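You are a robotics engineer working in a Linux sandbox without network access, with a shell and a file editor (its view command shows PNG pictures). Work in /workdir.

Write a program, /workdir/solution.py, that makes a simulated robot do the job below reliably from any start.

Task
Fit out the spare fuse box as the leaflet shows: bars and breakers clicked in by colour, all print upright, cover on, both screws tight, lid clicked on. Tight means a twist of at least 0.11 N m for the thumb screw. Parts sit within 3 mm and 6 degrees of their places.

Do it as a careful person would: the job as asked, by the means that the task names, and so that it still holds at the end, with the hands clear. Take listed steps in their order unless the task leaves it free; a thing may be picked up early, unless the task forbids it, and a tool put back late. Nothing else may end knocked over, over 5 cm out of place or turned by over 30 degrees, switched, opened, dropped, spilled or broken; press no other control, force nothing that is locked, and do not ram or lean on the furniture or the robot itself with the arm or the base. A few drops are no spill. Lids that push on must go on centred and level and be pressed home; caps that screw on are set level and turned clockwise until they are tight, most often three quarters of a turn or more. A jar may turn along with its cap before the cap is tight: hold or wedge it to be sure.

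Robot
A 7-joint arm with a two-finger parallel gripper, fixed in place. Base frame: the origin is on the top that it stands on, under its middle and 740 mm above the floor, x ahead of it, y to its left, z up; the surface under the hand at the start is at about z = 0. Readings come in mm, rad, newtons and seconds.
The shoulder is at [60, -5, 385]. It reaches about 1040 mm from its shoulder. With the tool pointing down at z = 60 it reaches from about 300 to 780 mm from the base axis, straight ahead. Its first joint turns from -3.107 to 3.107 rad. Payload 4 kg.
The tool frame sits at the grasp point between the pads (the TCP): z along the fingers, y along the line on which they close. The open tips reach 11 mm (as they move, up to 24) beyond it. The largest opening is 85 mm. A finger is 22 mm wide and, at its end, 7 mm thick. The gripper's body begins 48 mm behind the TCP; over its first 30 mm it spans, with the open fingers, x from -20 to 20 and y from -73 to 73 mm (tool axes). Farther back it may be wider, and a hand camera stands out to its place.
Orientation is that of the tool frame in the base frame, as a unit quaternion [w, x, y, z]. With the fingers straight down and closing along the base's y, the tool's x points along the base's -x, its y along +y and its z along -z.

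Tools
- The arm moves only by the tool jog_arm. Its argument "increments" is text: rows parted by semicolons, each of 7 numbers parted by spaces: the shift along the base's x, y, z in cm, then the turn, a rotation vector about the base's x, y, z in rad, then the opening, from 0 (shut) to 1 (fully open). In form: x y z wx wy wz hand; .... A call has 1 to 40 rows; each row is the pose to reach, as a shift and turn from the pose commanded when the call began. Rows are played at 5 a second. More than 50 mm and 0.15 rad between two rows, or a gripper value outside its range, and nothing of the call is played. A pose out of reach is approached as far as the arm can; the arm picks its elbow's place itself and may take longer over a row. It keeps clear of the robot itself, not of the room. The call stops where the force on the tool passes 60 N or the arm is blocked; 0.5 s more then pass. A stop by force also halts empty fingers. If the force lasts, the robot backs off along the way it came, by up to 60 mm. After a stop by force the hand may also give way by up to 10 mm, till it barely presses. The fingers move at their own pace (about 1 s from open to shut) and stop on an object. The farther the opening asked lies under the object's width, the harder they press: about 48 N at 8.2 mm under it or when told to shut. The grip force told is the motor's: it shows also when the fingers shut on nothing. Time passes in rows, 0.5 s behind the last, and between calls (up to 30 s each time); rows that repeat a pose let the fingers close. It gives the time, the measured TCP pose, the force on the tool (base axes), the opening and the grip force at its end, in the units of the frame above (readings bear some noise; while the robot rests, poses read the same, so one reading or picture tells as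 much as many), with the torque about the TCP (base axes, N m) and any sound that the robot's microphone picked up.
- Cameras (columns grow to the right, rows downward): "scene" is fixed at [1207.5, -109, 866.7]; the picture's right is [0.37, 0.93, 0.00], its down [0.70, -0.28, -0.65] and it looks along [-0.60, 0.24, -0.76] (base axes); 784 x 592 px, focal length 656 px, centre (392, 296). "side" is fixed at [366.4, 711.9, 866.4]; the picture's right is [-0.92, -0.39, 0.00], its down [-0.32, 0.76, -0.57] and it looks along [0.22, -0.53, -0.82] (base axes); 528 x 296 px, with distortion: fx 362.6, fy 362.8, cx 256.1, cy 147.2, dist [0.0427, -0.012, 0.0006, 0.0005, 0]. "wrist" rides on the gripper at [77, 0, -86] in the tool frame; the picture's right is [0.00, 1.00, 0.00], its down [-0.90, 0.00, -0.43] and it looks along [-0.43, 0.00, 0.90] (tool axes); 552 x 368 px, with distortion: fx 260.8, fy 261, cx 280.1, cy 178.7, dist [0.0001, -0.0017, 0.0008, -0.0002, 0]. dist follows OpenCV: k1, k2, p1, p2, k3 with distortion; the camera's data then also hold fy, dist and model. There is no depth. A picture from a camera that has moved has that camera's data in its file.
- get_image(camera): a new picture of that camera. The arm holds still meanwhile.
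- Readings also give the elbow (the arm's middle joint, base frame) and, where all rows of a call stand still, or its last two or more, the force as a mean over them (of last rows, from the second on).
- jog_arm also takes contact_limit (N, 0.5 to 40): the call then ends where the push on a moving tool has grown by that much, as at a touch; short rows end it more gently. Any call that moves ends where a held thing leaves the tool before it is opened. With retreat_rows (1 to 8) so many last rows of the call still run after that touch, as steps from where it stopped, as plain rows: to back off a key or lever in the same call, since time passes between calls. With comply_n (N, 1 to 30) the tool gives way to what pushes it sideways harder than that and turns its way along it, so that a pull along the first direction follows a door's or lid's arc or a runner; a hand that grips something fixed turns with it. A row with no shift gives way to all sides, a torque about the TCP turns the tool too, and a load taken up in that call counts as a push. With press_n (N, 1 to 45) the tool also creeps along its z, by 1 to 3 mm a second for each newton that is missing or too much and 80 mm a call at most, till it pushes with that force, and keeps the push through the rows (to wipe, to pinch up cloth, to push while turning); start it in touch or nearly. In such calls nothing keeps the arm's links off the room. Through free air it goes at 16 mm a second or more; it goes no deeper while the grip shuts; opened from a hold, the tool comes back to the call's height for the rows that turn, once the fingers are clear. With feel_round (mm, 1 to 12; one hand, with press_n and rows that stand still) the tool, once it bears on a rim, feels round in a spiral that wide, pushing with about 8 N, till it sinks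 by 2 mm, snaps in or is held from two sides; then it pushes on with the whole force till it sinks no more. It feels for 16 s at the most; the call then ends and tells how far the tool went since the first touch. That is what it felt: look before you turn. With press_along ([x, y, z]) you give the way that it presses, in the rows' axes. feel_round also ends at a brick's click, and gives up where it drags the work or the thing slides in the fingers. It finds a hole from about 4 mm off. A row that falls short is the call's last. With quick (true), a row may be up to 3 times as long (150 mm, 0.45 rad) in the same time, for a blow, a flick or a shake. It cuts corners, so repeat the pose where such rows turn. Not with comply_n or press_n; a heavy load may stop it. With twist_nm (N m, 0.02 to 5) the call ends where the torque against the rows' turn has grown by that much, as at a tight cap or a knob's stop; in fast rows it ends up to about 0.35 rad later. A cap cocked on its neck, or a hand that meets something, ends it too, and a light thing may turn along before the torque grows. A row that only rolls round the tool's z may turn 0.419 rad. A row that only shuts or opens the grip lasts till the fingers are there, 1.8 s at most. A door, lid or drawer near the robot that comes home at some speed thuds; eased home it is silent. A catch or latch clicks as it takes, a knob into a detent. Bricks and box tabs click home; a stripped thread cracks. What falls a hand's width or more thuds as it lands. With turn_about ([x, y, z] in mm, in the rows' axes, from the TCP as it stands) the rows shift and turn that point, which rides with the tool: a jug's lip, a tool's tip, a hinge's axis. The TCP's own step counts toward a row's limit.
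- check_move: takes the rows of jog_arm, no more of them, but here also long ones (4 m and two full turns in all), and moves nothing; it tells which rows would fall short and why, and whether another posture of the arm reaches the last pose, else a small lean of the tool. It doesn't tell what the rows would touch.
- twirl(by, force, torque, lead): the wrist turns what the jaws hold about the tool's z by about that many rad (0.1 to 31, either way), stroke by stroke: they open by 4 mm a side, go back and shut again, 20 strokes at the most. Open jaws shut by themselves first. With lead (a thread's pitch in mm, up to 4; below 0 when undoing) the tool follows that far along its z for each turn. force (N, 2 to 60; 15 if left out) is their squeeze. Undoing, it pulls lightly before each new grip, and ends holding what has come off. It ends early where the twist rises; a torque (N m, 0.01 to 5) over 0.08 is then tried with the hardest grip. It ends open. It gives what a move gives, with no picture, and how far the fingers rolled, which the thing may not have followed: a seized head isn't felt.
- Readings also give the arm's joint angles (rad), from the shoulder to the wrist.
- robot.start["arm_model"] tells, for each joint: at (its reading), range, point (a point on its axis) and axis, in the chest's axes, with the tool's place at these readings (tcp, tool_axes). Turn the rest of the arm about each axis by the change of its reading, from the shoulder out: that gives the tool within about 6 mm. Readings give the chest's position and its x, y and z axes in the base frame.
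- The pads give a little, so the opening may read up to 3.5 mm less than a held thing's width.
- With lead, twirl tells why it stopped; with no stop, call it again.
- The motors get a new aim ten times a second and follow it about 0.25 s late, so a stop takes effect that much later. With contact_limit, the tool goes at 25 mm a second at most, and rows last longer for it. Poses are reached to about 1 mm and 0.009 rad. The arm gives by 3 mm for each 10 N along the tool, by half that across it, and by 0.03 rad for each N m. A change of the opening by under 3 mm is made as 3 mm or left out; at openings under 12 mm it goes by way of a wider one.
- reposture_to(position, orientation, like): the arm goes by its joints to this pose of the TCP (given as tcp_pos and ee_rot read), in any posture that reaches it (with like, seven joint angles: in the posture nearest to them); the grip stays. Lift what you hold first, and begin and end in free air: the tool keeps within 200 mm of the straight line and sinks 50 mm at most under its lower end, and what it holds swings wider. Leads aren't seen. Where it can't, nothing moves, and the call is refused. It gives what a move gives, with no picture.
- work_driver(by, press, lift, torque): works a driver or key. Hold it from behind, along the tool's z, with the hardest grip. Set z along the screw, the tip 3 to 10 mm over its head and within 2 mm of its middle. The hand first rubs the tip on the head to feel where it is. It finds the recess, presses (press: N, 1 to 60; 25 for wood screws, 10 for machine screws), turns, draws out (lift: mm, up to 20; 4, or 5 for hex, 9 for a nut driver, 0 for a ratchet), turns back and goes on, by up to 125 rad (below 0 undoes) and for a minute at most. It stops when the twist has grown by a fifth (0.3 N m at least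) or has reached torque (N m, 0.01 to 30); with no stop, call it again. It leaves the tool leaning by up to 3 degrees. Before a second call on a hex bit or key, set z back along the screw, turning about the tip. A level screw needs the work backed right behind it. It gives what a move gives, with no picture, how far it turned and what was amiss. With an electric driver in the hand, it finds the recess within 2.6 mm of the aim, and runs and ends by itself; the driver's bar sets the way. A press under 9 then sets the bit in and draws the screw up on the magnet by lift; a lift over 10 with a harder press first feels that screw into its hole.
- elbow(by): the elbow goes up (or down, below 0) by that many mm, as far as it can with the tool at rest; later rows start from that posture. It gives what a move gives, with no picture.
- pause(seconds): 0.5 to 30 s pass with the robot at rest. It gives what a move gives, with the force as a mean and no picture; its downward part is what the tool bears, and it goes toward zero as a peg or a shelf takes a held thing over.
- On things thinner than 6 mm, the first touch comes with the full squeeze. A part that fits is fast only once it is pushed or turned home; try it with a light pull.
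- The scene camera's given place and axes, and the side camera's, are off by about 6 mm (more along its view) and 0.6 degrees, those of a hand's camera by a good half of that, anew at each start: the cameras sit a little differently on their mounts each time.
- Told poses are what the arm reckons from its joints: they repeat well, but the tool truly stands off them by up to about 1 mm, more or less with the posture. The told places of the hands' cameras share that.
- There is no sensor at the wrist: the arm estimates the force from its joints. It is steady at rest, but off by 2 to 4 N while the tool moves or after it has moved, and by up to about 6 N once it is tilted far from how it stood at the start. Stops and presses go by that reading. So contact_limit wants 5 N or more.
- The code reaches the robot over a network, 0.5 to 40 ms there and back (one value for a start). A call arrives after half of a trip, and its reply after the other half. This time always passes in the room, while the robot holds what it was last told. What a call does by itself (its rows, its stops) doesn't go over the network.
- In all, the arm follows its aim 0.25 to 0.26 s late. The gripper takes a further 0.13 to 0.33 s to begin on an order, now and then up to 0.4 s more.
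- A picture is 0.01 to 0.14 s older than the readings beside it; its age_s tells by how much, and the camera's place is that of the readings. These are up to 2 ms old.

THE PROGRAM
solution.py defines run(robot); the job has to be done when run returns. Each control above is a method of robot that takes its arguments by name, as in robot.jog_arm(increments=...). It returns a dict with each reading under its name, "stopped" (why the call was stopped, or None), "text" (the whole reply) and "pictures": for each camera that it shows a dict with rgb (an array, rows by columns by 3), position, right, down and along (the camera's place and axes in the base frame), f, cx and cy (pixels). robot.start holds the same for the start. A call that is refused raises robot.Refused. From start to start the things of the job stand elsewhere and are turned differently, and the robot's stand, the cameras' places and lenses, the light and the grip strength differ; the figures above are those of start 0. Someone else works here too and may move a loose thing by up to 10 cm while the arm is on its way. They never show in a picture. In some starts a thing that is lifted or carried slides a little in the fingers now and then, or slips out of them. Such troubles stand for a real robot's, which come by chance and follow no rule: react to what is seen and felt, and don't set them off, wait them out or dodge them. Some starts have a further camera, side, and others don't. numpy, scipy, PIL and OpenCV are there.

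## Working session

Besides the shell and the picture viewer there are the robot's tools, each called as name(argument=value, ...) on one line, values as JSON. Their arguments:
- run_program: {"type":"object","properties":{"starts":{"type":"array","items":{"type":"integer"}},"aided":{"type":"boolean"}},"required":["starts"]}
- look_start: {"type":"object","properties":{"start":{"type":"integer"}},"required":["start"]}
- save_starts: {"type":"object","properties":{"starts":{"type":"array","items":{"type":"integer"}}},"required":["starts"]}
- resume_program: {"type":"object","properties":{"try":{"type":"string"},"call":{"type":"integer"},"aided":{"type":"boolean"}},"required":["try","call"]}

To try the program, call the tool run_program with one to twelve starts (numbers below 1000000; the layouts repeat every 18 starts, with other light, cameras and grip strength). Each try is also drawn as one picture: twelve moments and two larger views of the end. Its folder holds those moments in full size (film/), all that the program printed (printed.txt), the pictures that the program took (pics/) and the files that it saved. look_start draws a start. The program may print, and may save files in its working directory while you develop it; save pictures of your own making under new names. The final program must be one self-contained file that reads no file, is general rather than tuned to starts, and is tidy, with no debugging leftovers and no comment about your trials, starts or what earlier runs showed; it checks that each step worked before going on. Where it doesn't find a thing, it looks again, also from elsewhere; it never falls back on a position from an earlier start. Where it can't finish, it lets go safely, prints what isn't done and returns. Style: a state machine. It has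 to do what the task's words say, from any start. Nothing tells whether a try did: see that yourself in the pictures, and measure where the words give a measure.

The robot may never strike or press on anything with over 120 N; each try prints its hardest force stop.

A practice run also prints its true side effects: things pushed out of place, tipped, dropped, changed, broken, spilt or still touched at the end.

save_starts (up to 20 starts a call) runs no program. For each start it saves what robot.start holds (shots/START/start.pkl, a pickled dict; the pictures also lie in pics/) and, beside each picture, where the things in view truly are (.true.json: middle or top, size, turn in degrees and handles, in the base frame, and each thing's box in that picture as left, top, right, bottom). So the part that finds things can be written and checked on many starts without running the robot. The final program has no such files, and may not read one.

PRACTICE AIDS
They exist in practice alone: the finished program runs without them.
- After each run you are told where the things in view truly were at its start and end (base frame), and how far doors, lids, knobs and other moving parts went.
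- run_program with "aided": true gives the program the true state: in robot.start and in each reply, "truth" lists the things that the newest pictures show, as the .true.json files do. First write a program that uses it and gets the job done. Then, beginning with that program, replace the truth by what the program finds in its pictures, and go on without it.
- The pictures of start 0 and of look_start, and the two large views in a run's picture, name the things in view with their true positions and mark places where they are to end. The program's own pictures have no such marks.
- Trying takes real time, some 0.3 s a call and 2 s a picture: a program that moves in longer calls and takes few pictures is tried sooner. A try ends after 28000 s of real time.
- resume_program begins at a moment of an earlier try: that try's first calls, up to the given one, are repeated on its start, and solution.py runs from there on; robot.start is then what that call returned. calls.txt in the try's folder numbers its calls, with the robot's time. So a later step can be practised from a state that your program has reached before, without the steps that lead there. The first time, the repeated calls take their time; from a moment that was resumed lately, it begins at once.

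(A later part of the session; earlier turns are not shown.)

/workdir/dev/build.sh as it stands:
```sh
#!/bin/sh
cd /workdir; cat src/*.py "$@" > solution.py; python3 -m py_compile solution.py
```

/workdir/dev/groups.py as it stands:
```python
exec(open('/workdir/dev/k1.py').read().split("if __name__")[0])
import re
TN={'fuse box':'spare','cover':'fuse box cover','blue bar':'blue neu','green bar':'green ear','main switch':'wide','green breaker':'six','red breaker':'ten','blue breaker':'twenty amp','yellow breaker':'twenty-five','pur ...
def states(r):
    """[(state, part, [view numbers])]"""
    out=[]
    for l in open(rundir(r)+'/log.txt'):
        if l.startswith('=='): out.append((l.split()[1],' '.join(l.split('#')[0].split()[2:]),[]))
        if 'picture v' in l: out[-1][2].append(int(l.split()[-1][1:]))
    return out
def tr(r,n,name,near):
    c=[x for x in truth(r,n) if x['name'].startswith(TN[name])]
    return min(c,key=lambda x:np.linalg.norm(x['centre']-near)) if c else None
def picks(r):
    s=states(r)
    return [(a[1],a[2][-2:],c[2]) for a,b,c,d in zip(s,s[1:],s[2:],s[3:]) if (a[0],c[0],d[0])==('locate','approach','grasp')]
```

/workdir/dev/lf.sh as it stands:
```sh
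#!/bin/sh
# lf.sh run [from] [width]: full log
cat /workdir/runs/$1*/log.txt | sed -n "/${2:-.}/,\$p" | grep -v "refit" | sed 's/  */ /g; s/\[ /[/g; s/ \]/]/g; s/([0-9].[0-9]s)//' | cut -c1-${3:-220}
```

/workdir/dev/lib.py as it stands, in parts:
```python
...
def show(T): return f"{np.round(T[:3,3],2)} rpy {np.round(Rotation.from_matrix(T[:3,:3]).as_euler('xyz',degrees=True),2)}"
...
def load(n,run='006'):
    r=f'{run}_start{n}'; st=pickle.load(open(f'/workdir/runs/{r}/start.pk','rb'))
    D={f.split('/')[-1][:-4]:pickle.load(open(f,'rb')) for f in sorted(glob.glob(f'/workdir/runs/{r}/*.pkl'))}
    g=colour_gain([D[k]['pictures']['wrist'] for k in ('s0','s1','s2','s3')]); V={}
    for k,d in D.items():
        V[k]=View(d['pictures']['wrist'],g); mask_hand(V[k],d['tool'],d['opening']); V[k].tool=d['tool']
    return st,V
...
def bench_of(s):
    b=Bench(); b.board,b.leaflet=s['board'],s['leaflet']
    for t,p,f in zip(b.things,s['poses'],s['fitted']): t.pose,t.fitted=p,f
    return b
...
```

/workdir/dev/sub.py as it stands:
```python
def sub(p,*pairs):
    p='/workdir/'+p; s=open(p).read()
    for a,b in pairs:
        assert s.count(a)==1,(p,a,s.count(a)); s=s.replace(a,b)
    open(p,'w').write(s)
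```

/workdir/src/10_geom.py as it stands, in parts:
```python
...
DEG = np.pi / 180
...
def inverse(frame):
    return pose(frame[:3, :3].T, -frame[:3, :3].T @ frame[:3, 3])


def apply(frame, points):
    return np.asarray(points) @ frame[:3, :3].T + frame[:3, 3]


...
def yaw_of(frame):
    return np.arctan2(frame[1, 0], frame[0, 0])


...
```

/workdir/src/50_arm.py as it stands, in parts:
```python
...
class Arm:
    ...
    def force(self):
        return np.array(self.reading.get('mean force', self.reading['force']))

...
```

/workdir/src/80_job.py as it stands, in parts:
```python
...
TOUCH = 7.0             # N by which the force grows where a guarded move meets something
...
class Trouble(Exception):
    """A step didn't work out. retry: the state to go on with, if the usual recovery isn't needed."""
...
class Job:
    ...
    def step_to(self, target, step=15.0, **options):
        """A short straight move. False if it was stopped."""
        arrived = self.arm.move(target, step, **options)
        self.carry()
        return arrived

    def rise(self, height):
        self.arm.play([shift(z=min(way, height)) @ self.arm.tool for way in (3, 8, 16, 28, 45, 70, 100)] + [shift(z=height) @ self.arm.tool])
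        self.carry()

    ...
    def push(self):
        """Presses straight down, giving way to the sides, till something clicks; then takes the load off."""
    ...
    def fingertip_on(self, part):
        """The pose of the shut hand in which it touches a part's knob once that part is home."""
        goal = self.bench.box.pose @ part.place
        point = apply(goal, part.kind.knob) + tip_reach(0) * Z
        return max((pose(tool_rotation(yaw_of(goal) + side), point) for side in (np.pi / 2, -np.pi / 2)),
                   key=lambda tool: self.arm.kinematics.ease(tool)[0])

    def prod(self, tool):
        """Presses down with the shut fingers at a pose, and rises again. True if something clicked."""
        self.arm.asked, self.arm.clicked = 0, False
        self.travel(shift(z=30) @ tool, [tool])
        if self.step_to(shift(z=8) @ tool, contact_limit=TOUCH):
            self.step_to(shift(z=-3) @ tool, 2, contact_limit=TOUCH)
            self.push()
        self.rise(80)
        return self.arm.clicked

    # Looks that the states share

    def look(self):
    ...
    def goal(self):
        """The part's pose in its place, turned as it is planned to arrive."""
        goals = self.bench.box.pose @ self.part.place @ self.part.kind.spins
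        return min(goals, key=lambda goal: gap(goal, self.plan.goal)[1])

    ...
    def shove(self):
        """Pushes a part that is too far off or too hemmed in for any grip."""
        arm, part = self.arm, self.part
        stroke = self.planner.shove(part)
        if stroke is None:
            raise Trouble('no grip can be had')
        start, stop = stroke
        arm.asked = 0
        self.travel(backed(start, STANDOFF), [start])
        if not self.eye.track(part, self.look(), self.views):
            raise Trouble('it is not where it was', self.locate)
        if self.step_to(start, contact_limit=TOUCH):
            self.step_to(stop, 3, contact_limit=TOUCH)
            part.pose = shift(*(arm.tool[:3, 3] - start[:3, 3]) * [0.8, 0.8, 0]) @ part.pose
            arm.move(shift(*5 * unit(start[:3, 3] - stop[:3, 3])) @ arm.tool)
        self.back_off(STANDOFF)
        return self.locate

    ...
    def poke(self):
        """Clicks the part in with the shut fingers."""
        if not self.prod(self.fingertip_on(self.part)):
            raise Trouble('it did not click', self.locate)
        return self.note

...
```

```bash
cd /workdir; python3 - <<'E'
import sys; sys.path.insert(0,'dev')
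from sub import sub
sub('src/80_job.py',("""            self.push()
        elif arm.force[2] > 3:
""","""            self.push()
            if not arm.clicked and part.setbacks % 2 == 0:
                self.rise(60)
                raise Trouble('it did not click', self.bring)
        elif arm.force[2] > 3:
"""),("""        if not self.prod(self.fingertip_on(self.part)):
            raise""","""        self.part.pose = self.goal()
        if not self.prod(self.fingertip_on(self.part)):
            raise"""),
("self.step_to(stop, 3, contact_limit=TOUCH)","self.step_to(stop, 3, contact_limit=1.6 * TOUCH)"))
E
cat src/65_plan.py; cat dev/d1.py
```

```text
# ----------------------------------------------------------------------------
# Planning grips, regrasps, viewpoints and routes
# ----------------------------------------------------------------------------

LEAST_GAP = 1.8
MOST_LEAN = 62 * DEG
STANDOFF = 90.0
SHOVE = 45.0
# One row per grip: the tool's pose in the thing, the width held, a merit, and a number shared by like grips.
Grips = namedtuple('Grips', 'tool width merit group')
# A grip, where the thing is to go with it, and whether that is its place.
Plan = namedtuple('Plan', 'tool width goal final')


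def only(grips, which):
    return Grips(*(field[which] for field in grips))


def whims(thing, size):
    """Random merits that grow with a thing's setbacks, so that what went wrong isn't tried in just the same way."""
    return 0.03 * min(thing.setbacks, 5) * RANDOM.normal(size=size)


def opening_for(width):
    return min(FULL_OPEN, width + 10)


@lru_cache(maxsize=None)
def grips_of(kind):
    """All the ways in which the pads can take a thing without the hand meeting it elsewhere."""
    rows = []
    for rank, (axis, (low, high), first, second) in enumerate(kind.faces):
        across, one, two = np.roll(np.eye(3), -axis, 0)
        face = grid([(low + high) / 2], spread(*first, 1), spread(*second, 1)) @ [across, one, two]
        width = float(high - low)
        whole = min(np.ptp(first), 20) * min(np.ptp(second), 20)
        tools, merits, groups = [], [], []
        for group, (tilt, side) in enumerate(grid(np.arange(0, 360, 7.5) * DEG, [-1, 1])):
            way = np.cos(tilt) * one + np.sin(tilt) * two
            rot = np.array([np.cross(side * across, way), side * across, way]).T
            aside, _, deep = ((face - face.mean(0)) @ rot).T
            wide = max(np.ptp(first), np.ptp(second)) > 45
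            if wide:
                offsets = grid(np.arange(-60, 61, 6.0), np.arange(-60, 61, 3.0))
            else:
                offsets = grid([-9, -6, -4, -2, -1, 0, 1, 2, 4, 6, 9], deep.max() + np.arange(-14.5, 7, 1.0))
            touch = (np.abs(aside - offsets[:, :1]) < PAD_HALF) & (np.abs(deep - offsets[:, 1:] + 12) < 12)
            share = touch.sum(1) / whole
            off_middle = np.linalg.norm(touch @ (face - face.mean(0)), axis=1) / (touch.sum(1) + 1)
            merit = np.sqrt(share) - 0.005 * off_middle - (0 if wide else 0.01) * np.abs(offsets[:, 0]) - 0.15 * (rank > 0)
            keep = share > 0.2
            tools.append(poses(rot, face.mean(0) + (offsets[keep] - [0, tip_reach(width)]) @ rot.T[::2]))
            merits.append(merit[keep])
            groups.append(np.full(keep.sum(), 100 * rank + group))
        tools, merits, groups = map(np.concatenate, (tools, merits, groups))
        keep = clearance(hand_boxes(width + 2), tools, boxes_of(kind.shape.hulls), 2.0) > 0.8
        rows.append((tools[keep], np.full(keep.sum(), width), merits[keep], groups[keep]))
    return Grips(*map(np.concatenate, zip(*rows)))


@lru_cache(maxsize=None)
def clears(kind, rest):
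    """Which of the grips keep the hand above the level top on which the thing is set down."""
    grips = grips_of(kind)
    tools = shift(z=SCREW_RISE * (kind is SCREW and rest == 0)) @ kind.rests[rest] @ grips.tool
    result = tools[:, 2, 2] < -np.cos(MOST_LEAN)
    for width in np.unique(grips.width):
        which = np.flatnonzero(result & (grips.width == width))
        corners = corners_of(hand_boxes(width)).reshape(-1, 3)
        result[which] = (tools[which, 2, :3] @ corners.T + tools[which, 2, 3:]).min(1) > LEAST_GAP - GROUND_GIVE / 2
    return result


@lru_cache(maxsize=None)
def ladder(kind):
    """The rests from which a thing can be stood up, the nearest first, each with the grips that lead on from it."""
    rungs, reached = {}, clears(kind, 0)
    for _ in range(2):
        for rest in range(1, len(kind.rests)):
            if rest not in rungs and (clears(kind, rest) & reached).any():
                rungs[rest] = only(grips_of(kind), clears(kind, rest) & reached)
        reached = np.any([reached] + [clears(kind, rest) for rest in rungs], 0)
    return rungs


def way_out(tools):
    """The direction in which the open hand leaves a grip: straight back, and the more upward the more it leans."""
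    across, along = tools[..., :3, 1], tools[..., :3, 2]
    up = unit(Z - across * across[..., 2:])
    return unit(up * np.minimum(2 - 2 * (up * along).sum(-1, keepdims=True) ** 2, 1) - along)


def backed(tools, distance):
    return poses(tools[..., :3, :3], tools[..., :3, 3] + distance * way_out(tools))


def centred(held, grip):
    """The pose in the tool that a thing takes as the pads, at about the planned grip, shut on it."""
    middle, across = apply(held, grip[:3, 3]), held[:3, :3] @ grip[:3, 1]
    return nudged(held, np.r_[-middle[1] * Y, rotation_vector(swing(across, Y))], middle)


def raised(frame, height):
    return shift(z=max(0, height - frame[2, 3])) @ frame


def best_of_groups(grips, count):
    order = np.lexsort((-grips.merit, grips.group))
    rank = np.arange(len(order)) - np.searchsorted(grips.group[order], grips.group[order])
    return only(grips, order[rank < count])


def best_few(grips, count):
    grips = best_of_groups(grips, 1)
    return only(grips, np.argsort(-grips.merit)[:count])


class Planner:
    def __init__(self, bench, kinematics):
        self.bench, self.kinematics = bench, kinematics

    def merits(self, tools, widths, obstacles):
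        """How well the hand can come to grips at these poses and leave them; minus infinity where it can't."""
        ease, down = np.zeros(len(tools)), tools[:, 2, 2] < -np.cos(MOST_LEAN)
        if down.any():
            ease[down] = np.minimum(*(self.kinematics.ease(backed(tools[down], distance)) for distance in (0, STANDOFF)))
        room = np.where(ease > 0, 6.0, -1)
        if (ease > 0).any():
            room[ease > 0] = clearance(FOREARM, self.kinematics.forearms(tools[ease > 0]), obstacles, 36.0) - 30
        for width in np.unique(widths):
            opening = opening_for(width)
            for gape, distance in ((width, 0), (opening, 0), (opening, 12), (opening, 30), (opening, 55), (opening, STANDOFF)):
                left = np.flatnonzero((widths == width) & (room > LEAST_GAP))
                room[left] = np.minimum(room[left], clearance(hand_boxes(gape), backed(tools[left], distance), obstacles, 6.0))
        lean = np.arccos(np.clip(-tools[:, 2, 2], -1, 1))
        merits = np.where(room > LEAST_GAP, 0.3 * np.sqrt(np.abs(room) / 6) + 0.3 * ease - 0.25 * lean ** 2, -np.inf)
        merits[room > LEAST_GAP] -= 0.3 * (clearance(SIGHT, tools[room > LEAST_GAP], obstacles, 1.0) < 0)
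        return merits

    def table(self, thing, grips, frames):
        """The merit of the hand's pose for each pose of the thing and each grip."""
        tools = (np.reshape(frames, (-1, 1, 4, 4)) @ grips.tool).reshape(-1, 4, 4)
        merits = self.merits(tools, np.tile(grips.width, len(frames)), self.bench.obstacles(thing))
        return merits.reshape(len(frames), len(grips.width))

    def usable(self, thing, grips, frames):
        """Those of the grips that work in one of these poses of the thing, with that merit added."""
        merits = self.table(thing, grips, frames).max(0)
        return only(grips._replace(merit=grips.merit + merits), np.isfinite(merits))

    def pair(self, thing, grips, goals, bonus, final):
        """The best plan that puts the thing with one of the grips at one of the goals, or None."""
        merits = self.table(thing, grips, goals) + grips.merit + np.reshape(bonus, (-1, 1))
        if not np.isfinite(merits).any():
            return None
        merits += whims(thing, grips.group.max() + 1)[grips.group] + whims(thing, (len(goals), 1))
        goal, grip = np.unravel_index(merits.argmax(), merits.shape)
        return Plan(grips.tool[grip], grips.width[grip], goals[goal], final)

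    def spots(self, thing, rest, *grip_sets):
        """Poses in which the thing can be set down on the board, in reach with a grip of each set, and a bonus for each."""
        bench = self.bench
        lying = shift(*-apply(thing.kind.rests[rest], thing.shape.middle)[:2], 10) @ thing.kind.rests[rest]
        x, y, yaw = grid(span(-400, 400, 25), span(-125, 125, 25), np.arange(0, 360, 22.5) * DEG).T
        goals = poses(rotations(np.outer(yaw, Z)), np.c_[x, y, 0 * x]) @ lying
        inside = (BOARD.bounds[1, :2] - np.abs(goals[:, :2, :3] @ thing.shape.corners.T + goals[:, :2, 3:]).max(2)).min(1)
        inward = np.minimum(y + 125, 125)       # the board's far side is near the table's edge
        goals = bench.board @ goals
        loose = joined([boxes_of(shape.hulls, frame) for shape, frame in bench.others(thing) if shape is not BOARD])
        room = clearance(boxes_of(thing.shape.bounds), goals, loose, 45.0)
        bonus = (0.3 * room / 45 + 0.2 * np.minimum(inside, 45) / 45 + 0.3 * inward / 125
                 - np.abs(np.linalg.norm(goals[:, :2, 3], axis=1) - 550) / 1500
                 - np.linalg.norm(goals[:, :2, 3] - thing.middle[:2], axis=1) / 3000)
        ease = np.min([self.kinematics.ease(goals[:, None] @ best_few(grips, 8).tool).reshape(len(goals), -1).max(1)
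                       for grips in grip_sets], 0)
        usable = np.flatnonzero((inside > 4) & (room > 8) & (ease > 0))
        chosen = usable[distinct(thing.shape, goals[usable], (bonus + 0.3 * ease)[usable], 400, 12)]
        return goals[chosen], bonus[chosen]

    def set_down(self, thing, rest, onward):
        """A plan that sets the thing down in one of its rests, where one of the onward grips can take it."""
        grips = self.usable(thing, only(grips_of(thing.kind), clears(thing.kind, rest)), [thing.pose])
        if not len(grips.merit) or not len(onward.merit):
            return None
        onward = best_few(onward, 12)
        goals, bonus = self.spots(thing, rest, grips, onward)
        if not len(goals):
            return None
        bonus = bonus + (self.table(thing, onward, goals) + onward.merit).max(1)
        best = np.argsort(-bonus)[:max(1, min(120, np.isfinite(bonus).sum()))]
        return self.pair(thing, best_few(grips, 24), goals[best], bonus[best], False)

    def lay_aside(self, thing, tool, width):
        """A plan that sets a held thing down with the grip that the hand has on it, or None."""
        thing.pose = thing.kind.canonical(thing.pose, -tool[:3, 2])
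        grip = Grips((inverse(thing.pose) @ tool)[None], np.array([width]), np.zeros(1), np.zeros(1, int))
        for lift, rest in itertools.product((0, 4, 10, 18), range(thing.kind is SCREW, len(thing.kind.rests))):
            goals, bonus = self.spots(thing, rest, grip)
            plan = self.pair(thing, grip, shift(z=lift) @ goals, bonus, False) if len(goals) else None
            if plan:
                return plan
        return None

    def plan(self, thing):
        """The next move of a thing: to its place, else to stand upright, else to lie where it can be stood up."""
        kind, grips = thing.kind, grips_of(thing.kind)
        goals = self.bench.box.pose @ thing.place @ kind.spins
        central = np.abs(grips.tool[:, 0, 3]) < (np.inf if kind.knob is None else 15)
        final = only(grips, (grips.tool[:, 2, 2] < 1e-6 - np.cos(kind.slant)) & (grips.group < 100) & central)
        final = only(final, np.isfinite(self.table(thing, final, goals[::1 if kind.turns else 3]).max(0)))
        thing.pose = kind.canonical(thing.pose, Z)
        if kind is SCREW and abs(thing.pose[2, 2]) > 0.9:
            thing.pose = self.easiest_spin(thing, grips)
        plan = self.pair(thing, best_of_groups(self.usable(thing, final, [thing.pose]), 40 if kind.turns else 6), goals, 0, True)
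        if kind is not SCREW:
            plan = plan or self.set_down(thing, 0, final)
        for rest, onward in ladder(kind).items():
            plan = plan or self.set_down(thing, rest, onward)
        return plan

    def shove(self, thing):
        """Two poses of the shut hand between which it pushes a thing nearer or to where there is more room; or None."""
        bench, bulk = self.bench, boxes_of(thing.shape.hulls, thing.pose)
        corners, everything, rest = corners_of(bulk).reshape(-1, 3), bench.obstacles(), bench.obstacles(thing)
        foot, top = corners[:, 2].min(), corners[:, 2].max()
        level, behind = foot + np.clip((top - foot) / 3, 3, 10), thing.shape.radius + 50
        if thing.kind is COVER:     # it is drawn along by its window
            level, behind = top - 16, 0
        upright = Boxes(*(field[corners_of(rest)[..., 2].max(1) > foot + 3] for field in rest))
        heading, side, lean = grid(np.arange(0, 360, 30) * DEG, np.arange(0, 360, 30) * DEG, [0.1, 0.35, 0.6, 0.85]).T
        rot = rotations(np.c_[np.cos(side), np.sin(side), 0 * side] * lean[:, None]) @ rotations(np.outer(heading, Z)) @ DOWN
        tips = thing.middle - tip_reach(0) * rot[:, :, 2]
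        tips[:, 2] = level - (rot[:, 2] @ corners_of(pad_boxes(0)).reshape(-1, 3).T).min(1)
        best = (-np.inf, None)
        for way in rotations(np.outer(np.arange(0, 360, 15) * DEG + yaw_of(bench.board), Z))[:, :, 0]:
            room = clearance(bulk, poses(np.eye(3), np.outer(span(0, SHOVE, 5), way)), upright, 60.0)
            end = thing.middle + SHOVE * way
            x, y, _ = apply(inverse(bench.board), end)
            if room.min() < min(room[0] - 1, 1) or abs(x) > BOARD.bounds[1, 0] + 60 or y < BOARD.bounds[0, 1] + 10:
                continue
            starts = poses(rot, tips - behind * way)
            for _ in range(6):      # up to just behind the thing
                starts[:, :3, 3] += np.outer(clearance(pad_boxes(0), starts, bulk, 100.0) - 6, way)
            stops = poses(rot, starts[:, :3, 3] + (6 + SHOVE) * way)
            merits = self.merits(starts, 0 * lean, everything)
            for frames in ((starts + stops) / 2, stops):
                left = np.isfinite(merits)
                merits[left] = np.minimum(merits[left], self.merits(frames[left], 0 * lean[left], rest))
            merits += room[-1] / 60 - ((np.hypot(*end[:2]) - 550) / 120) ** 2 + whims(thing, len(merits))
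            if merits.max() > best[0]:
                best = (merits.max(), (starts[merits.argmax()], stops[merits.argmax()]))
        return best[1]

    def easiest_spin(self, thing, grips):
        """The pose of a round thing that stands, so turned about its axis that its grips are best had."""
        frames, grips = thing.pose @ thing.kind.spins[:12], best_of_groups(grips, 4)
        return frames[(self.table(thing, grips, frames) + grips.merit).max(1).argmax()]

    def viewpoint(self, thing, point, distance, tool, camera, load, obstacles, unlike=()):
        """While a thing is worked on: a pose near the tool's that has a point in clear view, unlike some eyes; or None."""
        heading, lean = grid(np.arange(0, 360, 15) * DEG, np.array([-25, -12, 0, 15, 30, 45]) * DEG).T
        rot = np.array([tool_rotation(*angles) for angles in zip(heading, lean)])
        eyes = point - distance * rot @ unit(camera[:3, 2] - 0.08 * camera[:3, 1])
        tools = poses(rot, eyes - rot @ camera[:3, 3])
        ease = self.kinematics.ease(tools)
        cost = np.array([gap(tool, other)[1] for other in tools]) * 0.3 + 0.6 * np.abs(lean + 0.1) - ease + whims(thing, len(tools))
        for eye in unlike:
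            cost += 3 * np.maximum(0.5 - np.arccos(np.clip(unit(eyes - point) @ unit(eye - point), -1, 1)), 0)
        usable = (ease > 0.1) & (clearance(load, tools, obstacles, 25.0) >= 25)
        usable &= clearance(FOREARM, self.kinematics.forearms(tools), obstacles, 35.0) >= 35
        others = [(shape, frame) for shape, frame in self.bench.others()
                  if np.linalg.norm(apply(frame, shape.middle) - point) > 20]
        for index in np.flatnonzero(usable):
            cost[index] += 2 * hidden(eyes[index], point[None] + 5 * Z, others)[0]
        return tools[np.where(usable, cost, np.inf).argmin()] if usable.any() else None

    def route(self, start, joints, target, load, obstacles, onward=()):
        """Poses that lead up, across and down to the target and let the arm go on from there; or None."""
        kinematics, best = self.kinematics, (np.inf, None)
        ways = [lambda a, b, roll=roll: line(a, b, extra_roll=roll) for roll in (0, 2 * np.pi, -2 * np.pi)]
        ways.insert(1, lambda a, b: kinematics.sweep(kinematics.follow(joints, line(start, a))[-1], a, b))
        for way, lowest in itertools.product(ways, (20, 160)):
            for height in range(lowest if self.bench.leaflet is not None else 300, 420, 20):
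                up, over = raised(start, height), raised(target, height)
                cruise = way(up, over)
                if clearance(load, refined([up] + cruise), obstacles, 16.0).min() >= 16:
                    break
            else:
                continue
            rise = line(start, up) + [up] if height > start[2, 3] else []
            descent = [over] + line(over, target) if height > target[2, 3] else []
            path = rise + cruise + descent
            strain = kinematics.strain(joints, path + list(onward), obstacles)
            if strain + 0.02 * len(path) < best[0]:
                best = (strain + 0.02 * len(path), path)
            if strain < 0.3:
                break
        return best[1]
exec(open('/workdir/dev/groups.py').read())
# where things went after slipping
for d in sorted(glob.glob('/workdir/runs/0[12]*/log.txt')):
    r=d.split('/')[-2]; L=open(d).read().split('\n')
    for i,l in enumerate(L):
        if 'left the fingers' in l and 'TROUBLE' in l:
            name=l.split('TROUBLE ')[1].split(' it has')[0]
            st=[x for x in L[:i] if x.startswith('==')][-1].split()[1]
            calls=[x for x in L[:i] if '->' in x and x.strip().startswith('#')][-2:]
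            pos=[x.split('->')[1].split('F')[0].strip() for x in calls]
            pics=[int(x.split()[-1][1:]) for x in L[i:] if 'picture v' in x][:6]
            found=None
            for k in pics:
                try: c=[x for x in truth(r,k) if x['name'].startswith(TN[name])]
                except Exception as e: c=[]
                if c: found=[(np.round(x['centre']),x['tilt']) for x in c]; break
            print(r,name,st,pos,calls[-1].split()[2],calls[-1].split('stopped')[-1][:12],found,[x.split('[')[-1] for x in L[i-1:i+4] if 'heard' in x])
```

```bash
cd /workdir; export OMP_NUM_THREADS=1 OPENBLAS_NUM_THREADS=1; python3 dev/d1.py | sed 's/  */ /g; s/array//g'; dev/lf.sh 029_start42 "== grasp main" 200 | head -24; python3 - <<'E'
exec(open('/workdir/dev/lib.py').read())
for d in sorted(glob.glob('/workdir/runs/02[6-9]*')):
    f=sorted(glob.glob(d+'/s*_locate.pk'))
    if not f: continue
    s=pickle.load(open(f[0],'rb')); b=bench_of(s); B=inverse(b.board)
    print(d[-11:],'box',show(B@b.box.pose).split('rpy')[0],round(yaw_of(B@b.box.pose)/DEG),'board',b.board[:2,3].round(),'main',None if b.modules[0].pose is None else apply(B,b.modules[0].middle).round())
E
```

```text
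026_start0 blue breaker grasp ['[432.5 387.3 85.2]', '[433.3 387.6 128. ]'] jog_ax8 in row 5: t [(([435., 386., 48.]), 0)] []
026_start10 blue breaker bring ['[468.5 281.6 142.4]', '[477.6 256.1 199.7]'] jog_ax13 in row 4: t [(([470., 280., 48.]), 0)] ["'heard: thud']"]
027_start16 blue bar bring ['[728.7 44. 95.7]', '[706.7 33.9 119.7]'] jog_ax25 in row 5: t [(([724., 43., 22.]), 0)] []
027_start7 blue bar grasp ['[678.2 118.3 35.6]', '[678.8 118.7 96.4]'] jog_ax8 in row 8: t [(([678., 114., 22.]), 0)] []
027_start7 yellow breaker bring ['[365. 227. 142.8]', '[448.7 127.9 199.5]'] jog_ax12 in row 7: t [(([405., 180., 48.]), 0)] ["'heard: thud']"]
027_start7 lid bring ['[ 698.8 -247.3 91.6]', '[ 672.1 -199.1 124.7]'] jog_ax10 in row 4: t [(([ 708., -250., 20.]), 0)] []
028_start18 blue bar grasp ['[707.4 92. 34.7]', '[707.7 92.1 94.8]'] jog_ax8 in row 7: t [(([712., 95., 16.]), 90)] []
028_start18 red breaker grasp ['[413. 248.6 82.9]', '[413.9 248.6 126.1]'] jog_ax8 in row 5: t [(([415., 247., 48.]), 0)] []
029_start42 main switch grasp ['[280.5 289.5 42.1]', '[281.2 289.8 101.5]'] jog_ax8 in row 7: t [(([294., 305., 26.]), 87)] []
029_start42 main switch bring ['[518.5 170.4 141.9]', '[559.6 -15. 164.1]'] jog_ax8 in row 6: t [(([1198., 81., -702.]), 0)] ["'heard: thud, thud']"]
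029_start50 blue bar set_down ['[653.8 87. 104.9]', '[654.6 87.2 61.3]'] jog_ax6 in row 4: t [(([659., 99., 22.]), 0)] []
== grasp main switch #132 t=268 real=578
 #133 t=270 jog_ax1 -> [280.5 289.5 42.1] F[-0.4 -0.5 -0.2] w44.9 
 #134 t=272 jog_ax8 -> [281.2 289.8 101.5] F[-1.1 -0.2 -1.8] w34.8 stopped in row 7: the held thing left the tool; the commande 
!! TROUBLE main switch it has left the fingers 
== recover main switch #134 t=272 real=583
 #135 t=273 jog_ax1 -> [281.2 289.8 101.3] F[-1.1 0. -2.] w54.9 
 #136 t=274 jog_ax6 -> [272.2 303.7 191.] F[-0.5 -0.6 -2.8] w54.9 
== survey main switch #136 t=274 real=586
 #137 t=277 jog_ax6 -> [352. 131.7 267.] F[-1. 1.2 -3.1] w54.9 
 #138 picture v047
 #139 t=278 jog_ax6 -> [461.5 -12.1 266.1] F[-1.7 0.7 -0.4] w54.9 
 #140 picture v048
 #141 t=280 jog_ax5 -> [589.8 -138. 266.3] F[-0.9 0.6 -2.8] w54.9 
 #142 picture v049
 #143 t=282 jog_ax5 -> [701.9 -250.9 265.3] F[-0.4 -0.4 -2.7] w54.9 
 #144 picture v050
 find fuse box True [544.6 -50.1 10.] rpy [0. 0. 135.] moved [-0.59 0.04 0.] 0.0deg 
 find cover True [864.4 -210.1 10.8] rpy [-0. -0.1 -46.2] moved [0.6 -0.26 0.35] 0.2deg 
 find purple breaker True [387.2 290.6 9.6] rpy [-0. 0. 134.9] moved [0.21 -0.36 0.18] 0.1deg 
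 find yellow breaker True [368.2 151.5 10.1] rpy [0. -0. 134.9] moved [-0.16 0.04 -0.14] 0.1deg 
 find blue breaker True [434.6 243.2 10.] rpy [-0. 0. 134.9] moved [0.12 -0.22 0.32] 0.1deg 
 find red breaker True [415.7 104.1 10.] rpy [0. -0. 135.] moved [0.25 -0.08 -0.1] 0.1deg 
 find green breaker True [320.1 199.6 9.9] rpy [0. 0. 135.] moved [0.06 -0.29 0.11] 0.1deg 
 find main switch True [310.8 339.1 23.8] rpy [-73. -79.9 136.6] 
/026_start0 box [ 8.64 47.98 12.08]  -176 board [570. 117.] main [  7. -93.  30.]
026_start10 box [ 1.63 35.02  9.44]  0 board [607.   9.] main [397.  93.  27.]
026_start14 box [19.9  40.59 11.55]  6 board [570.  46.] main [ 143. -126.   30.]
/026_start3 box [-5.99 14.82 10.27]  178 board [608. -62.] main [ 169. -132.   28.]
/026_start4 box [26.53  7.6  10.56]  -174 board [571. -24.] main [212. -74.  29.]
/026_start6 box [ 1.91 36.81  9.6 ]  0 board [572. -25.] main [435. -42.  24.]
027_start11 box [ 1.81 36.88 10.06]  0 board [572.  45.] main [405. -56.  28.]
027_start12 box [ 2.05 34.42 10.03]  0 board [571.  43.] main [182. -88.  28.]
027_start13 box [ 1.46 36.25  9.99]  0 board [607.  79.] main [ 166. -113.   28.]
027_start15 box [14.12 36.79  9.95]  0 board [580. 108.] main [195. -99.  28.]
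027_start16 box [ 1.93 33.5   9.99]  0 board [570.  44.] main [423.  32.  27.]
/027_start5 box [ 2.07 35.92 10.05]  0 board [642.  47.] main [207. -93.  47.]
/027_start7 box [ 1.83 35.62 10.05]  0 board [570.  46.] main [435. -99.  24.]
/027_start8 box [ 1.6  36.74 10.06]  0 board [572.  47.] main [ 164. -124.   28.]
028_start18 box [39.53 45.86  9.99]  -176 board [589.  93.] main [ 38. -96.  28.]
028_start19 box [ 1.44 33.69 10.02]  0 board [617.  80.] main [431. -98.  25.]
028_start21 box [-6.79 14.9  10.01]  178 board [607. -58.] main [ 168. -132.   28.]
028_start26 box [ 1.83 37.05 10.03]  0 board [571.  45.] main [ 164. -124.   28.]
028_start29 box [ 1.42 33.49 10.01]  0 board [568.  43.] main [404. -62.  28.]
028_start35 box [ 1.9  36.71 10.04]  0 board [607. -60.] main [207. -93.  47.]
029_start40 box [26.51  8.23  9.99]  -174 board [572. -23.] main [212. -74.  28.]
029_start41 box [ 1.59 34.4  10.  ]  0 board [641.  44.] main [207. -94.  47.]
029_start42 box [ 1.55 36.77 10.04]  0 board [571. -25.] main [435. -41.  25.]
029_start43 box [ 1.64 36.76 10.04]  0 board [573.  46.] main [ 434. -100.   25.]
029_start45 box [ 1.87 36.54 10.07]  0 board [643.  47.] main [ 214. -102.   28.]
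029_start46 box [ 1.65 36.76 10.04]  0 board [607.  11.] main [398.  92.  28.]
029_start48 box [ 1.82 36.25  9.98]  0 board [571.  45.] main [182. -87.  28.]
029_start50 box [21.6  41.8  10.02]  6 board [572.  46.] main [ 144. -125.   28.]
```

View /workdir/start0/pics/000_scene.png

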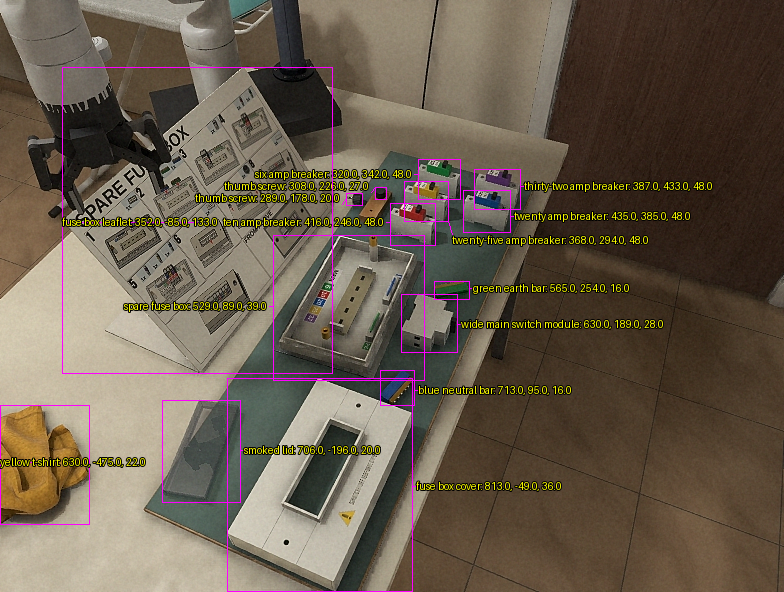

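```bash
cd /workdir
dev/build.sh dev/hook.py && python3 -c "import ast;ast.parse(open('solution.py').read())"; free -m; df -h . | tail -1
```

```text
               total        used        free      shared  buff/cache   available
Mem:            3984         383        3448          13         394        3601
Swap:              0           0           0
/dev/vda        252G  4.3G   77G   6% /
```

run_program(starts=[51,52,53,54,55,57,58,59], aided=true)

```text
start 51: the program ran to its end; ended at 1355 s after 548 calls; force stops 0; side effects: none; picture: runs/031_start51/film.png
truly, at the start (base frame, mm): spare fuse box middle [544.0, 92.0, 39.0], turned 135.0 degrees; fuse box cover middle [813.0, -49.0, 36.0], turned 135.0 degrees; blue neutral bar middle [722.0, 129.0, 16.0], turned -131.0 degrees; green earth bar middle [601.0, 231.0, 16.0], turned -88.0 degrees; wide main switch module middle [513.0, 315.0, 28.0], turned -112.0 degrees; six amp breaker middle [320.0, 342.0, 48.0], turned 135.0 degrees; ten amp breaker middle [416.0, 246.0, 48.0], turned 135.0 degrees; twenty amp breaker middle [435.0, 385.0, 48.0], turned 135.0 degrees; twenty-five amp breaker middle [368.0, 294.0, 48.0], turned 135.0 degrees; thirty-two amp breaker middle [387.0, 433.0, 48.0], turned 135.0 degrees; thumb screw middle [337.0, 160.0, 20.0], turned 137.0 degrees; thumb screw middle [263.0, 163.0, 10.0], turned -133.0 degrees; smoked lid middle [736.0, -210.0, 20.0], turned 126.0 degrees; fuse box leaflet middle [374.0, -118.0, 133.0], turned 141.0 degrees; fuse box board middle [569.0, 117.0, 13.0], turned 135.0 degrees
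truly, at the end (base frame, mm): spare fuse box middle [545.0, 92.0, 39.0], turned 135.0 degrees; fuse box cover middle [546.0, 92.0, 58.0], turned 135.0 degrees; blue neutral bar middle [534.0, 25.0, 42.0], turned -45.0 degrees; green earth bar middle [478.0, 82.0, 42.0], turned -45.0 degrees; wide main switch module middle [577.0, 60.0, 56.0], turned 135.0 degrees; six amp breaker middle [558.0, 80.0, 56.0], turned 135.0 degrees; ten amp breaker middle [545.0, 92.0, 56.0], turned 135.0 degrees; twenty amp breaker middle [532.0, 105.0, 56.0], turned 135.0 degrees; twenty-five amp breaker middle [520.0, 118.0, 56.0], turned 135.0 degrees; thirty-two amp breaker middle [507.0, 131.0, 56.0], turned 135.0 degrees; thumb screw middle [471.0, 167.0, 72.0], turned 66.0 degrees; thumb screw middle [619.0, 18.0, 72.0], turned 82.0 degrees; smoked lid middle [546.0, 92.0, 89.0], turned 135.0 degrees; fuse box board middle [569.0, 117.0, 13.0], turned 135.0 degrees; fuse box leaflet middle [373.0, -116.0, 133.0], turned 141.0 degrees
main switch: the hand met something
The fuse box is fitted out.

start 52: the program ran to its end; ended at 1320 s after 529 calls; force stops 0; side effects: none; picture: runs/031_start52/film.png
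truly, at the start (base frame, mm): spare fuse box middle [544.0, 21.0, 39.0], turned 135.0 degrees; fuse box cover middle [813.0, -120.0, 36.0], turned 135.0 degrees; blue neutral bar middle [732.0, 46.0, 22.0], turned 135.0 degrees; green earth bar middle [583.0, 170.0, 16.0], turned -124.0 degrees; wide main switch module middle [251.0, 321.0, 28.0], turned 135.0 degrees; six amp breaker middle [320.0, 271.0, 48.0], turned 135.0 degrees; ten amp breaker middle [416.0, 175.0, 48.0], turned 135.0 degrees; twenty amp breaker middle [435.0, 315.0, 48.0], turned 135.0 degrees; twenty-five amp breaker middle [368.0, 223.0, 48.0], turned 135.0 degrees; thirty-two amp breaker middle [387.0, 362.0, 48.0], turned 135.0 degrees; thumb screw middle [373.0, 105.0, 20.0], turned -153.0 degrees; thumb screw middle [285.0, 129.0, 20.0], turned -91.0 degrees; smoked lid middle [755.0, -278.0, 20.0], turned 144.0 degrees; fuse box board middle [569.0, 46.0, 13.0], turned 135.0 degrees; fuse box leaflet middle [371.0, -142.0, 133.0], turned 132.0 degrees
truly, at the end (base frame, mm): spare fuse box middle [545.0, 21.0, 39.0], turned 135.0 degrees; fuse box cover middle [546.0, 21.0, 58.0], turned 135.0 degrees; blue neutral bar middle [535.0, -46.0, 42.0], turned -45.0 degrees; green earth bar middle [478.0, 11.0, 42.0], turned -45.0 degrees; wide main switch module middle [577.0, -11.0, 56.0], turned 135.0 degrees; six amp breaker middle [558.0, 8.0, 56.0], turned 135.0 degrees; ten amp breaker middle [545.0, 21.0, 56.0], turned 135.0 degrees; twenty amp breaker middle [533.0, 34.0, 56.0], turned 135.0 degrees; twenty-five amp breaker middle [520.0, 47.0, 56.0], turned 135.0 degrees; thirty-two amp breaker middle [507.0, 59.0, 56.0], turned 135.0 degrees; thumb screw middle [471.0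, 95.0, 72.0], turned -79.0 degrees; thumb screw middle [620.0, -53.0, 72.0], turned -104.0 degrees; smoked lid middle [546.0, 21.0, 89.0], turned 135.0 degrees; fuse box board middle [569.0, 46.0, 13.0], turned 135.0 degrees; fuse box leaflet middle [371.0, -142.0, 133.0], turned 132.0 degrees
red breaker: it has left the fingers
right screw: it is not where it was
The fuse box is fitted out.

start 53: the program ran to its end; ended at 1950 s after 906 calls; force stops 0; side effects: none; picture: runs/031_start53/film.png
truly, at the start (base frame, mm): spare fuse box middle [580.0, -85.0, 39.0], turned 135.0 degrees; fuse box cover middle [849.0, -226.0, 36.0], turned 135.0 degrees; blue neutral bar middle [714.0, -51.0, 16.0], turned -79.0 degrees; green earth bar middle [679.0, 93.0, 14.0], turned 93.0 degrees; wide main switch module middle [527.0, 152.0, 48.0], turned 135.0 degrees; six amp breaker middle [356.0, 165.0, 48.0], turned 135.0 degrees; ten amp breaker middle [451.0, 69.0, 48.0], turned 135.0 degrees; twenty amp breaker middle [470.0, 209.0, 48.0], turned 135.0 degrees; twenty-five amp breaker middle [404.0, 117.0, 48.0], turned 135.0 degrees; thirty-two amp breaker middle [423.0, 256.0, 48.0], turned 135.0 degrees; thumb screw middle [351.0, -6.0, 20.0], turned 124.0 degrees; thumb screw middle [319.0, 4.0, 12.0], turned -39.0 degrees; smoked lid middle [735.0, -311.0, 20.0], turned 135.0 degrees; fuse box leaflet middle [411.0, -278.0, 133.0], turned 132.0 degrees
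truly, at the end (base frame, mm): spare fuse box middle [580.0, -85.0, 39.0], turned 135.0 degrees; fuse box cover middle [581.0, -85.0, 58.0], turned 135.0 degrees; blue neutral bar middle [569.0, -152.0, 42.0], turned 135.0 degrees; green earth bar middle [513.0, -95.0, 42.0], turned -45.0 degrees; wide main switch module middle [612.0, -117.0, 56.0], turned 135.0 degrees; six amp breaker middle [593.0, -97.0, 56.0], turned 135.0 degrees; ten amp breaker middle [580.0, -85.0, 56.0], turned 135.0 degrees; twenty amp breaker middle [567.0, -72.0, 56.0], turned 135.0 degrees; twenty-five amp breaker middle [555.0, -59.0, 56.0], turned 135.0 degrees; thirty-two amp breaker middle [542.0, -46.0, 56.0], turned 135.0 degrees; thumb screw middle [654.0, -159.0, 72.0], turned -63.0 degrees; thumb screw middle [506.0, -10.0, 72.0], turned -129.0 degrees; smoked lid middle [581.0, -85.0, 89.0], turned 135.0 degrees; fuse box board middle [605.0, -60.0, 13.0], turned 135.0 degrees; fuse box leaflet middle [411.0, -278.0, 133.0], turned 132.0 degrees
red breaker: it has left the fingers
purple breaker: it has left the fingers
left screw: it has left the fingers
right screw: it has left the fingers
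The fuse box is fitted out.

start 54: the program ran to its end; ended at 1362 s after 555 calls; force stops 0; side effects: none; picture: runs/031_start54/film.png
truly, at the start (base frame, mm): spare fuse box middle [529.0, 89.0, 39.0], turned -41.0 degrees; fuse box cover middle [813.0, -49.0, 36.0], turned 135.0 degrees; blue neutral bar middle [713.0, 95.0, 16.0], turned 120.0 degrees; green earth bar middle [565.0, 254.0, 16.0], turned -98.0 degrees; wide main switch module middle [630.0, 189.0, 28.0], turned 50.0 degrees; six amp breaker middle [320.0, 342.0, 48.0], turned 135.0 degrees; ten amp breaker middle [416.0, 246.0, 48.0], turned 135.0 degrees; twenty amp breaker middle [435.0, 385.0, 48.0], turned 135.0 degrees; twenty-five amp breaker middle [368.0, 294.0, 48.0], turned 135.0 degrees; thirty-two amp breaker middle [387.0, 433.0, 48.0], turned 135.0 degrees; thumb screw middle [289.0, 178.0, 20.0], turned 143.0 degrees; thumb screw middle [308.0, 226.0, 27.0], turned 135.0 degrees; smoked lid middle [706.0, -196.0, 20.0], turned -32.0 degrees; fuse box leaflet middle [352.0, -85.0, 133.0], turned 132.0 degrees; fuse box board middle [569.0, 117.0, 13.0], turned 135.0 degrees
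truly, at the end (base frame, mm): spare fuse box middle [529.0, 89.0, 39.0], turned -41.0 degrees; fuse box cover middle [530.0, 89.0, 58.0], turned -41.0 degrees; blue neutral bar middle [535.0, 157.0, 42.0], turned -41.0 degrees; green earth bar middle [596.0, 104.0, 42.0], turned -41.0 degrees; wide main switch module middle [495.0, 119.0, 56.0], turned -41.0 degrees; six amp breaker middle [516.0, 101.0, 56.0], turned -41.0 degrees; ten amp breaker middle [529.0, 89.0, 56.0], turned -41.0 degrees; twenty amp breaker middle [543.0, 77.0, 56.0], turned -41.0 degrees; twenty-five amp breaker middle [557.0, 65.0, 56.0], turned -41.0 degrees; thirty-two amp breaker middle [570.0, 54.0, 56.0], turned -41.0 degrees; thumb screw middle [609.0, 20.0, 72.0], turned -121.0 degrees; thumb screw middle [450.0, 158.0, 72.0], turned 16.0 degrees; smoked lid middle [530.0, 89.0, 89.0], turned 139.0 degrees; fuse box board middle [569.0, 117.0, 13.0], turned 135.0 degrees; fuse box leaflet middle [352.0, -85.0, 133.0], turned 132.0 degrees
cover: it has left the fingers
The fuse box is fitted out.

start 55: the program ran to its end; ended at 1317 s after 534 calls; force stops 0; side effects: none; picture: runs/031_start55/film.png
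truly, at the start (base frame, mm): spare fuse box middle [593.0, 56.0, 39.0], turned 135.0 degrees; fuse box cover middle [862.0, -83.0, 36.0], turned 135.0 degrees; blue neutral bar middle [761.0, 130.0, 16.0], turned -54.0 degrees; green earth bar middle [647.0, 217.0, 16.0], turned 94.0 degrees; wide main switch module middle [378.0, 450.0, 26.0], turned 135.0 degrees; six amp breaker middle [367.0, 304.0, 48.0], turned 135.0 degrees; ten amp breaker middle [463.0, 209.0, 48.0], turned 135.0 degrees; twenty amp breaker middle [481.0, 349.0, 48.0], turned 135.0 degrees; twenty-five amp breaker middle [415.0, 257.0, 48.0], turned 135.0 degrees; thirty-two amp breaker middle [434.0, 396.0, 48.0], turned 135.0 degrees; thumb screw middle [404.0, 96.0, 20.0], turned 146.0 degrees; thumb screw middle [276.0, 114.0, 10.0], turned 163.0 degrees; smoked lid middle [754.0, -217.0, 20.0], turned -22.0 degrees; fuse box leaflet middle [390.0, -135.0, 133.0], turned 141.0 degrees; yellow t-shirt middle [666.0, -510.0, 22.0], its own corners (two of the hem, then the upper outer ends) [[614.0, -491.0, 3.0], [673.0, -509.0, 2.0], [645.0, -577.0, 1.0], [716.0, -398.0, 2.0]], the middle of its top edge [723.0, -518.0, 2.0], 22% lying open; fuse box board middle [617.0, 81.0, 13.0], turned 135.0 degrees
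truly, at the end (base frame, mm): spare fuse box middle [593.0, 56.0, 39.0], turned 135.0 degrees; fuse box cover middle [593.0, 57.0, 58.0], turned 135.0 degrees; blue neutral bar middle [583.0, -11.0, 42.0], turned -45.0 degrees; green earth bar middle [526.0, 45.0, 42.0], turned -45.0 degrees; wide main switch module middle [625.0, 25.0, 56.0], turned 135.0 degrees; six amp breaker middle [606.0, 44.0, 56.0], turned 135.0 degrees; ten amp breaker middle [593.0, 56.0, 56.0], turned 135.0 degrees; twenty amp breaker middle [581.0, 69.0, 56.0], turned 135.0 degrees; twenty-five amp breaker middle [568.0, 82.0, 56.0], turned 135.0 degrees; thirty-two amp breaker middle [555.0, 94.0, 56.0], turned 135.0 degrees; thumb screw middle [519.0, 130.0, 72.0], turned 20.0 degrees; thumb screw middle [668.0, -17.0, 72.0], turned -93.0 degrees; smoked lid middle [593.0, 57.0, 89.0], turned -44.0 degrees; fuse box board middle [618.0, 81.0, 13.0], turned 135.0 degrees; fuse box leaflet middle [390.0, -135.0, 133.0], turned 141.0 degrees
The fuse box is fitted out.

start 57: the program ran to its end; ended at 1495 s after 638 calls; force stops 0; side effects: none; picture: runs/031_start57/film.png
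truly, at the start (base frame, mm): spare fuse box middle [601.0, -75.0, 39.0], turned -47.0 degrees; fuse box cover middle [911.0, -287.0, 36.0], turned 137.0 degrees; blue neutral bar middle [806.0, -78.0, 16.0], turned 72.0 degrees; green earth bar middle [643.0, 91.0, 16.0], turned 143.0 degrees; wide main switch module middle [582.0, 153.0, 28.0], turned 36.0 degrees; six amp breaker middle [356.0, 165.0, 48.0], turned 135.0 degrees; ten amp breaker middle [451.0, 69.0, 48.0], turned 135.0 degrees; twenty amp breaker middle [470.0, 209.0, 48.0], turned 135.0 degrees; twenty-five amp breaker middle [404.0, 117.0, 48.0], turned 135.0 degrees; thirty-two amp breaker middle [423.0, 256.0, 48.0], turned 135.0 degrees; thumb screw middle [441.0, 4.0, 20.0], turned 130.0 degrees; thumb screw middle [300.0, -27.0, 10.0], turned -38.0 degrees; smoked lid middle [704.0, -290.0, 20.0], turned -58.0 degrees
truly, at the end (base frame, mm): spare fuse box middle [602.0, -75.0, 39.0], turned -47.0 degrees; fuse box cover middle [602.0, -75.0, 58.0], turned -47.0 degrees; blue neutral bar middle [615.0, -8.0, 42.0], turned -47.0 degrees; green earth bar middle [669.0, -67.0, 42.0], turned 133.0 degrees; wide main switch module middle [571.0, -42.0, 56.0], turned -47.0 degrees; six amp breaker middle [589.0, -62.0, 56.0], turned -47.0 degrees; ten amp breaker middle [602.0, -75.0, 56.0], turned -47.0 degrees; twenty amp breaker middle [614.0, -88.0, 56.0], turned -47.0 degrees; twenty-five amp breaker middle [626.0, -101.0, 56.0], turned -47.0 degrees; thirty-two amp breaker middle [638.0, -114.0, 56.0], turned -47.0 degrees; thumb screw middle [673.0, -152.0, 72.0], turned 75.0 degrees; thumb screw middle [530.0, 2.0, 72.0], turned 52.0 degrees; smoked lid middle [602.0, -75.0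, 89.0], turned -47.0 degrees; fuse box board middle [605.0, -60.0, 13.0], turned 135.0 degrees; fuse box leaflet middle [437.0, -311.0, 133.0], turned 134.0 degrees
The fuse box is fitted out.

start 58: the program ran to its end; ended at 1351 s after 542 calls; force stops 0; side effects: none; picture: runs/031_start58/film.png
truly, at the start (base frame, mm): spare fuse box middle [547.0, -11.0, 39.0], turned -39.0 degrees; fuse box cover middle [853.0, -196.0, 36.0], turned -34.0 degrees; blue neutral bar middle [745.0, 31.0, 10.0], turned 133.0 degrees; green earth bar middle [595.0, 164.0, 16.0], turned 152.0 degrees; wide main switch module middle [474.0, 177.0, 28.0], turned -55.0 degrees; six amp breaker middle [320.0, 200.0, 48.0], turned 135.0 degrees; ten amp breaker middle [416.0, 105.0, 48.0], turned 135.0 degrees; twenty amp breaker middle [435.0, 244.0, 48.0], turned 135.0 degrees; twenty-five amp breaker middle [368.0, 152.0, 48.0], turned 135.0 degrees; thirty-two amp breaker middle [387.0, 291.0, 48.0], turned 135.0 degrees; thumb screw middle [339.0, 54.0, 27.0], turned 135.0 degrees; thumb screw middle [262.0, 42.0, 10.0], turned 87.0 degrees; smoked lid middle [711.0, -324.0, 20.0], turned 68.0 degrees
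truly, at the end (base frame, mm): spare fuse box middle [547.0, -11.0, 39.0], turned -39.0 degrees; fuse box cover middle [546.0, -11.0, 58.0], turned -39.0 degrees; blue neutral bar middle [551.0, 57.0, 42.0], turned -39.0 degrees; green earth bar middle [613.0, 6.0, 42.0], turned -39.0 degrees; wide main switch module middle [512.0, 17.0, 56.0], turned -39.0 degrees; six amp breaker middle [533.0, 0.0, 56.0], turned -39.0 degrees; ten amp breaker middle [547.0, -11.0, 56.0], turned -39.0 degrees; twenty amp breaker middle [561.0, -23.0, 56.0], turned -39.0 degrees; twenty-five amp breaker middle [575.0, -34.0, 56.0], turned -39.0 degrees; thirty-two amp breaker middle [589.0, -45.0, 56.0], turned -39.0 degrees; thumb screw middle [465.0, 55.0, 72.0], turned 44.0 degrees; thumb screw middle [628.0, -78.0, 72.0], turned 78.0 degrees; smoked lid middle [546.0, -11.0, 89.0], turned -39.0 degrees; fuse box board middle [569.0, -25.0, 13.0], turned 135.0 degrees; fuse box leaflet middle [347.0, -232.0, 133.0], turned 131.0 degrees
green bar: it has left the fingers
main switch: it has left the fingers
A part has sprung out of its catch.
The fuse box is fitted out.

start 59: the program ran to its end; ended at 1188 s after 471 calls; force stops 0; side effects: none; picture: runs/031_start59/film.png
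truly, at the start (base frame, mm): spare fuse box middle [615.0, 21.0, 39.0], turned 135.0 degrees; fuse box cover middle [884.0, -120.0, 36.0], turned 135.0 degrees; blue neutral bar middle [754.0, 125.0, 16.0], turned -1.0 degrees; green earth bar middle [671.0, 148.0, 16.0], turned -19.0 degrees; wide main switch module middle [562.0, 258.0, 48.0], turned 135.0 degrees; six amp breaker middle [391.0, 271.0, 48.0], turned 135.0 degrees; ten amp breaker middle [486.0, 175.0, 48.0], turned 135.0 degrees; twenty amp breaker middle [506.0, 315.0, 48.0], turned 135.0 degrees; twenty-five amp breaker middle [439.0, 223.0, 48.0], turned 135.0 degrees; thirty-two amp breaker middle [458.0, 362.0, 48.0], turned 135.0 degrees; thumb screw middle [331.0, 75.0, 10.0], turned 31.0 degrees; thumb screw middle [379.0, 156.0, 27.0], turned 135.0 degrees; smoked lid middle [771.0, -205.0, 20.0], turned 135.0 degrees; fuse box leaflet middle [470.0, -171.0, 133.0], turned 136.0 degrees; fuse box board middle [640.0, 46.0, 13.0], turned 135.0 degrees
truly, at the end (base frame, mm): spare fuse box middle [616.0, 21.0, 39.0], turned 135.0 degrees; fuse box cover middle [616.0, 22.0, 58.0], turned 135.0 degrees; blue neutral bar middle [605.0, -46.0, 42.0], turned -45.0 degrees; green earth bar middle [548.0, 11.0, 42.0], turned 135.0 degrees; wide main switch module middle [647.0, -11.0, 56.0], turned 135.0 degrees; six amp breaker middle [628.0, 9.0, 56.0], turned 135.0 degrees; ten amp breaker middle [616.0, 21.0, 56.0], turned 135.0 degrees; twenty amp breaker middle [603.0, 34.0, 56.0], turned 135.0 degrees; twenty-five amp breaker middle [590.0, 47.0, 56.0], turned 135.0 degrees; thirty-two amp breaker middle [577.0, 59.0, 56.0], turned 135.0 degrees; thumb screw middle [541.0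, 95.0, 72.0], turned -143.0 degrees; thumb screw middle [690.0, -53.0, 72.0], turned 20.0 degrees; smoked lid middle [616.0, 22.0, 89.0], turned 135.0 degrees; fuse box board middle [640.0, 46.0, 13.0], turned 135.0 degrees; fuse box leaflet middle [470.0, -171.0, 133.0], turned 136.0 degrees
green bar: it is not where it was
green bar: it is not where it was
The fuse box is fitted out.
```

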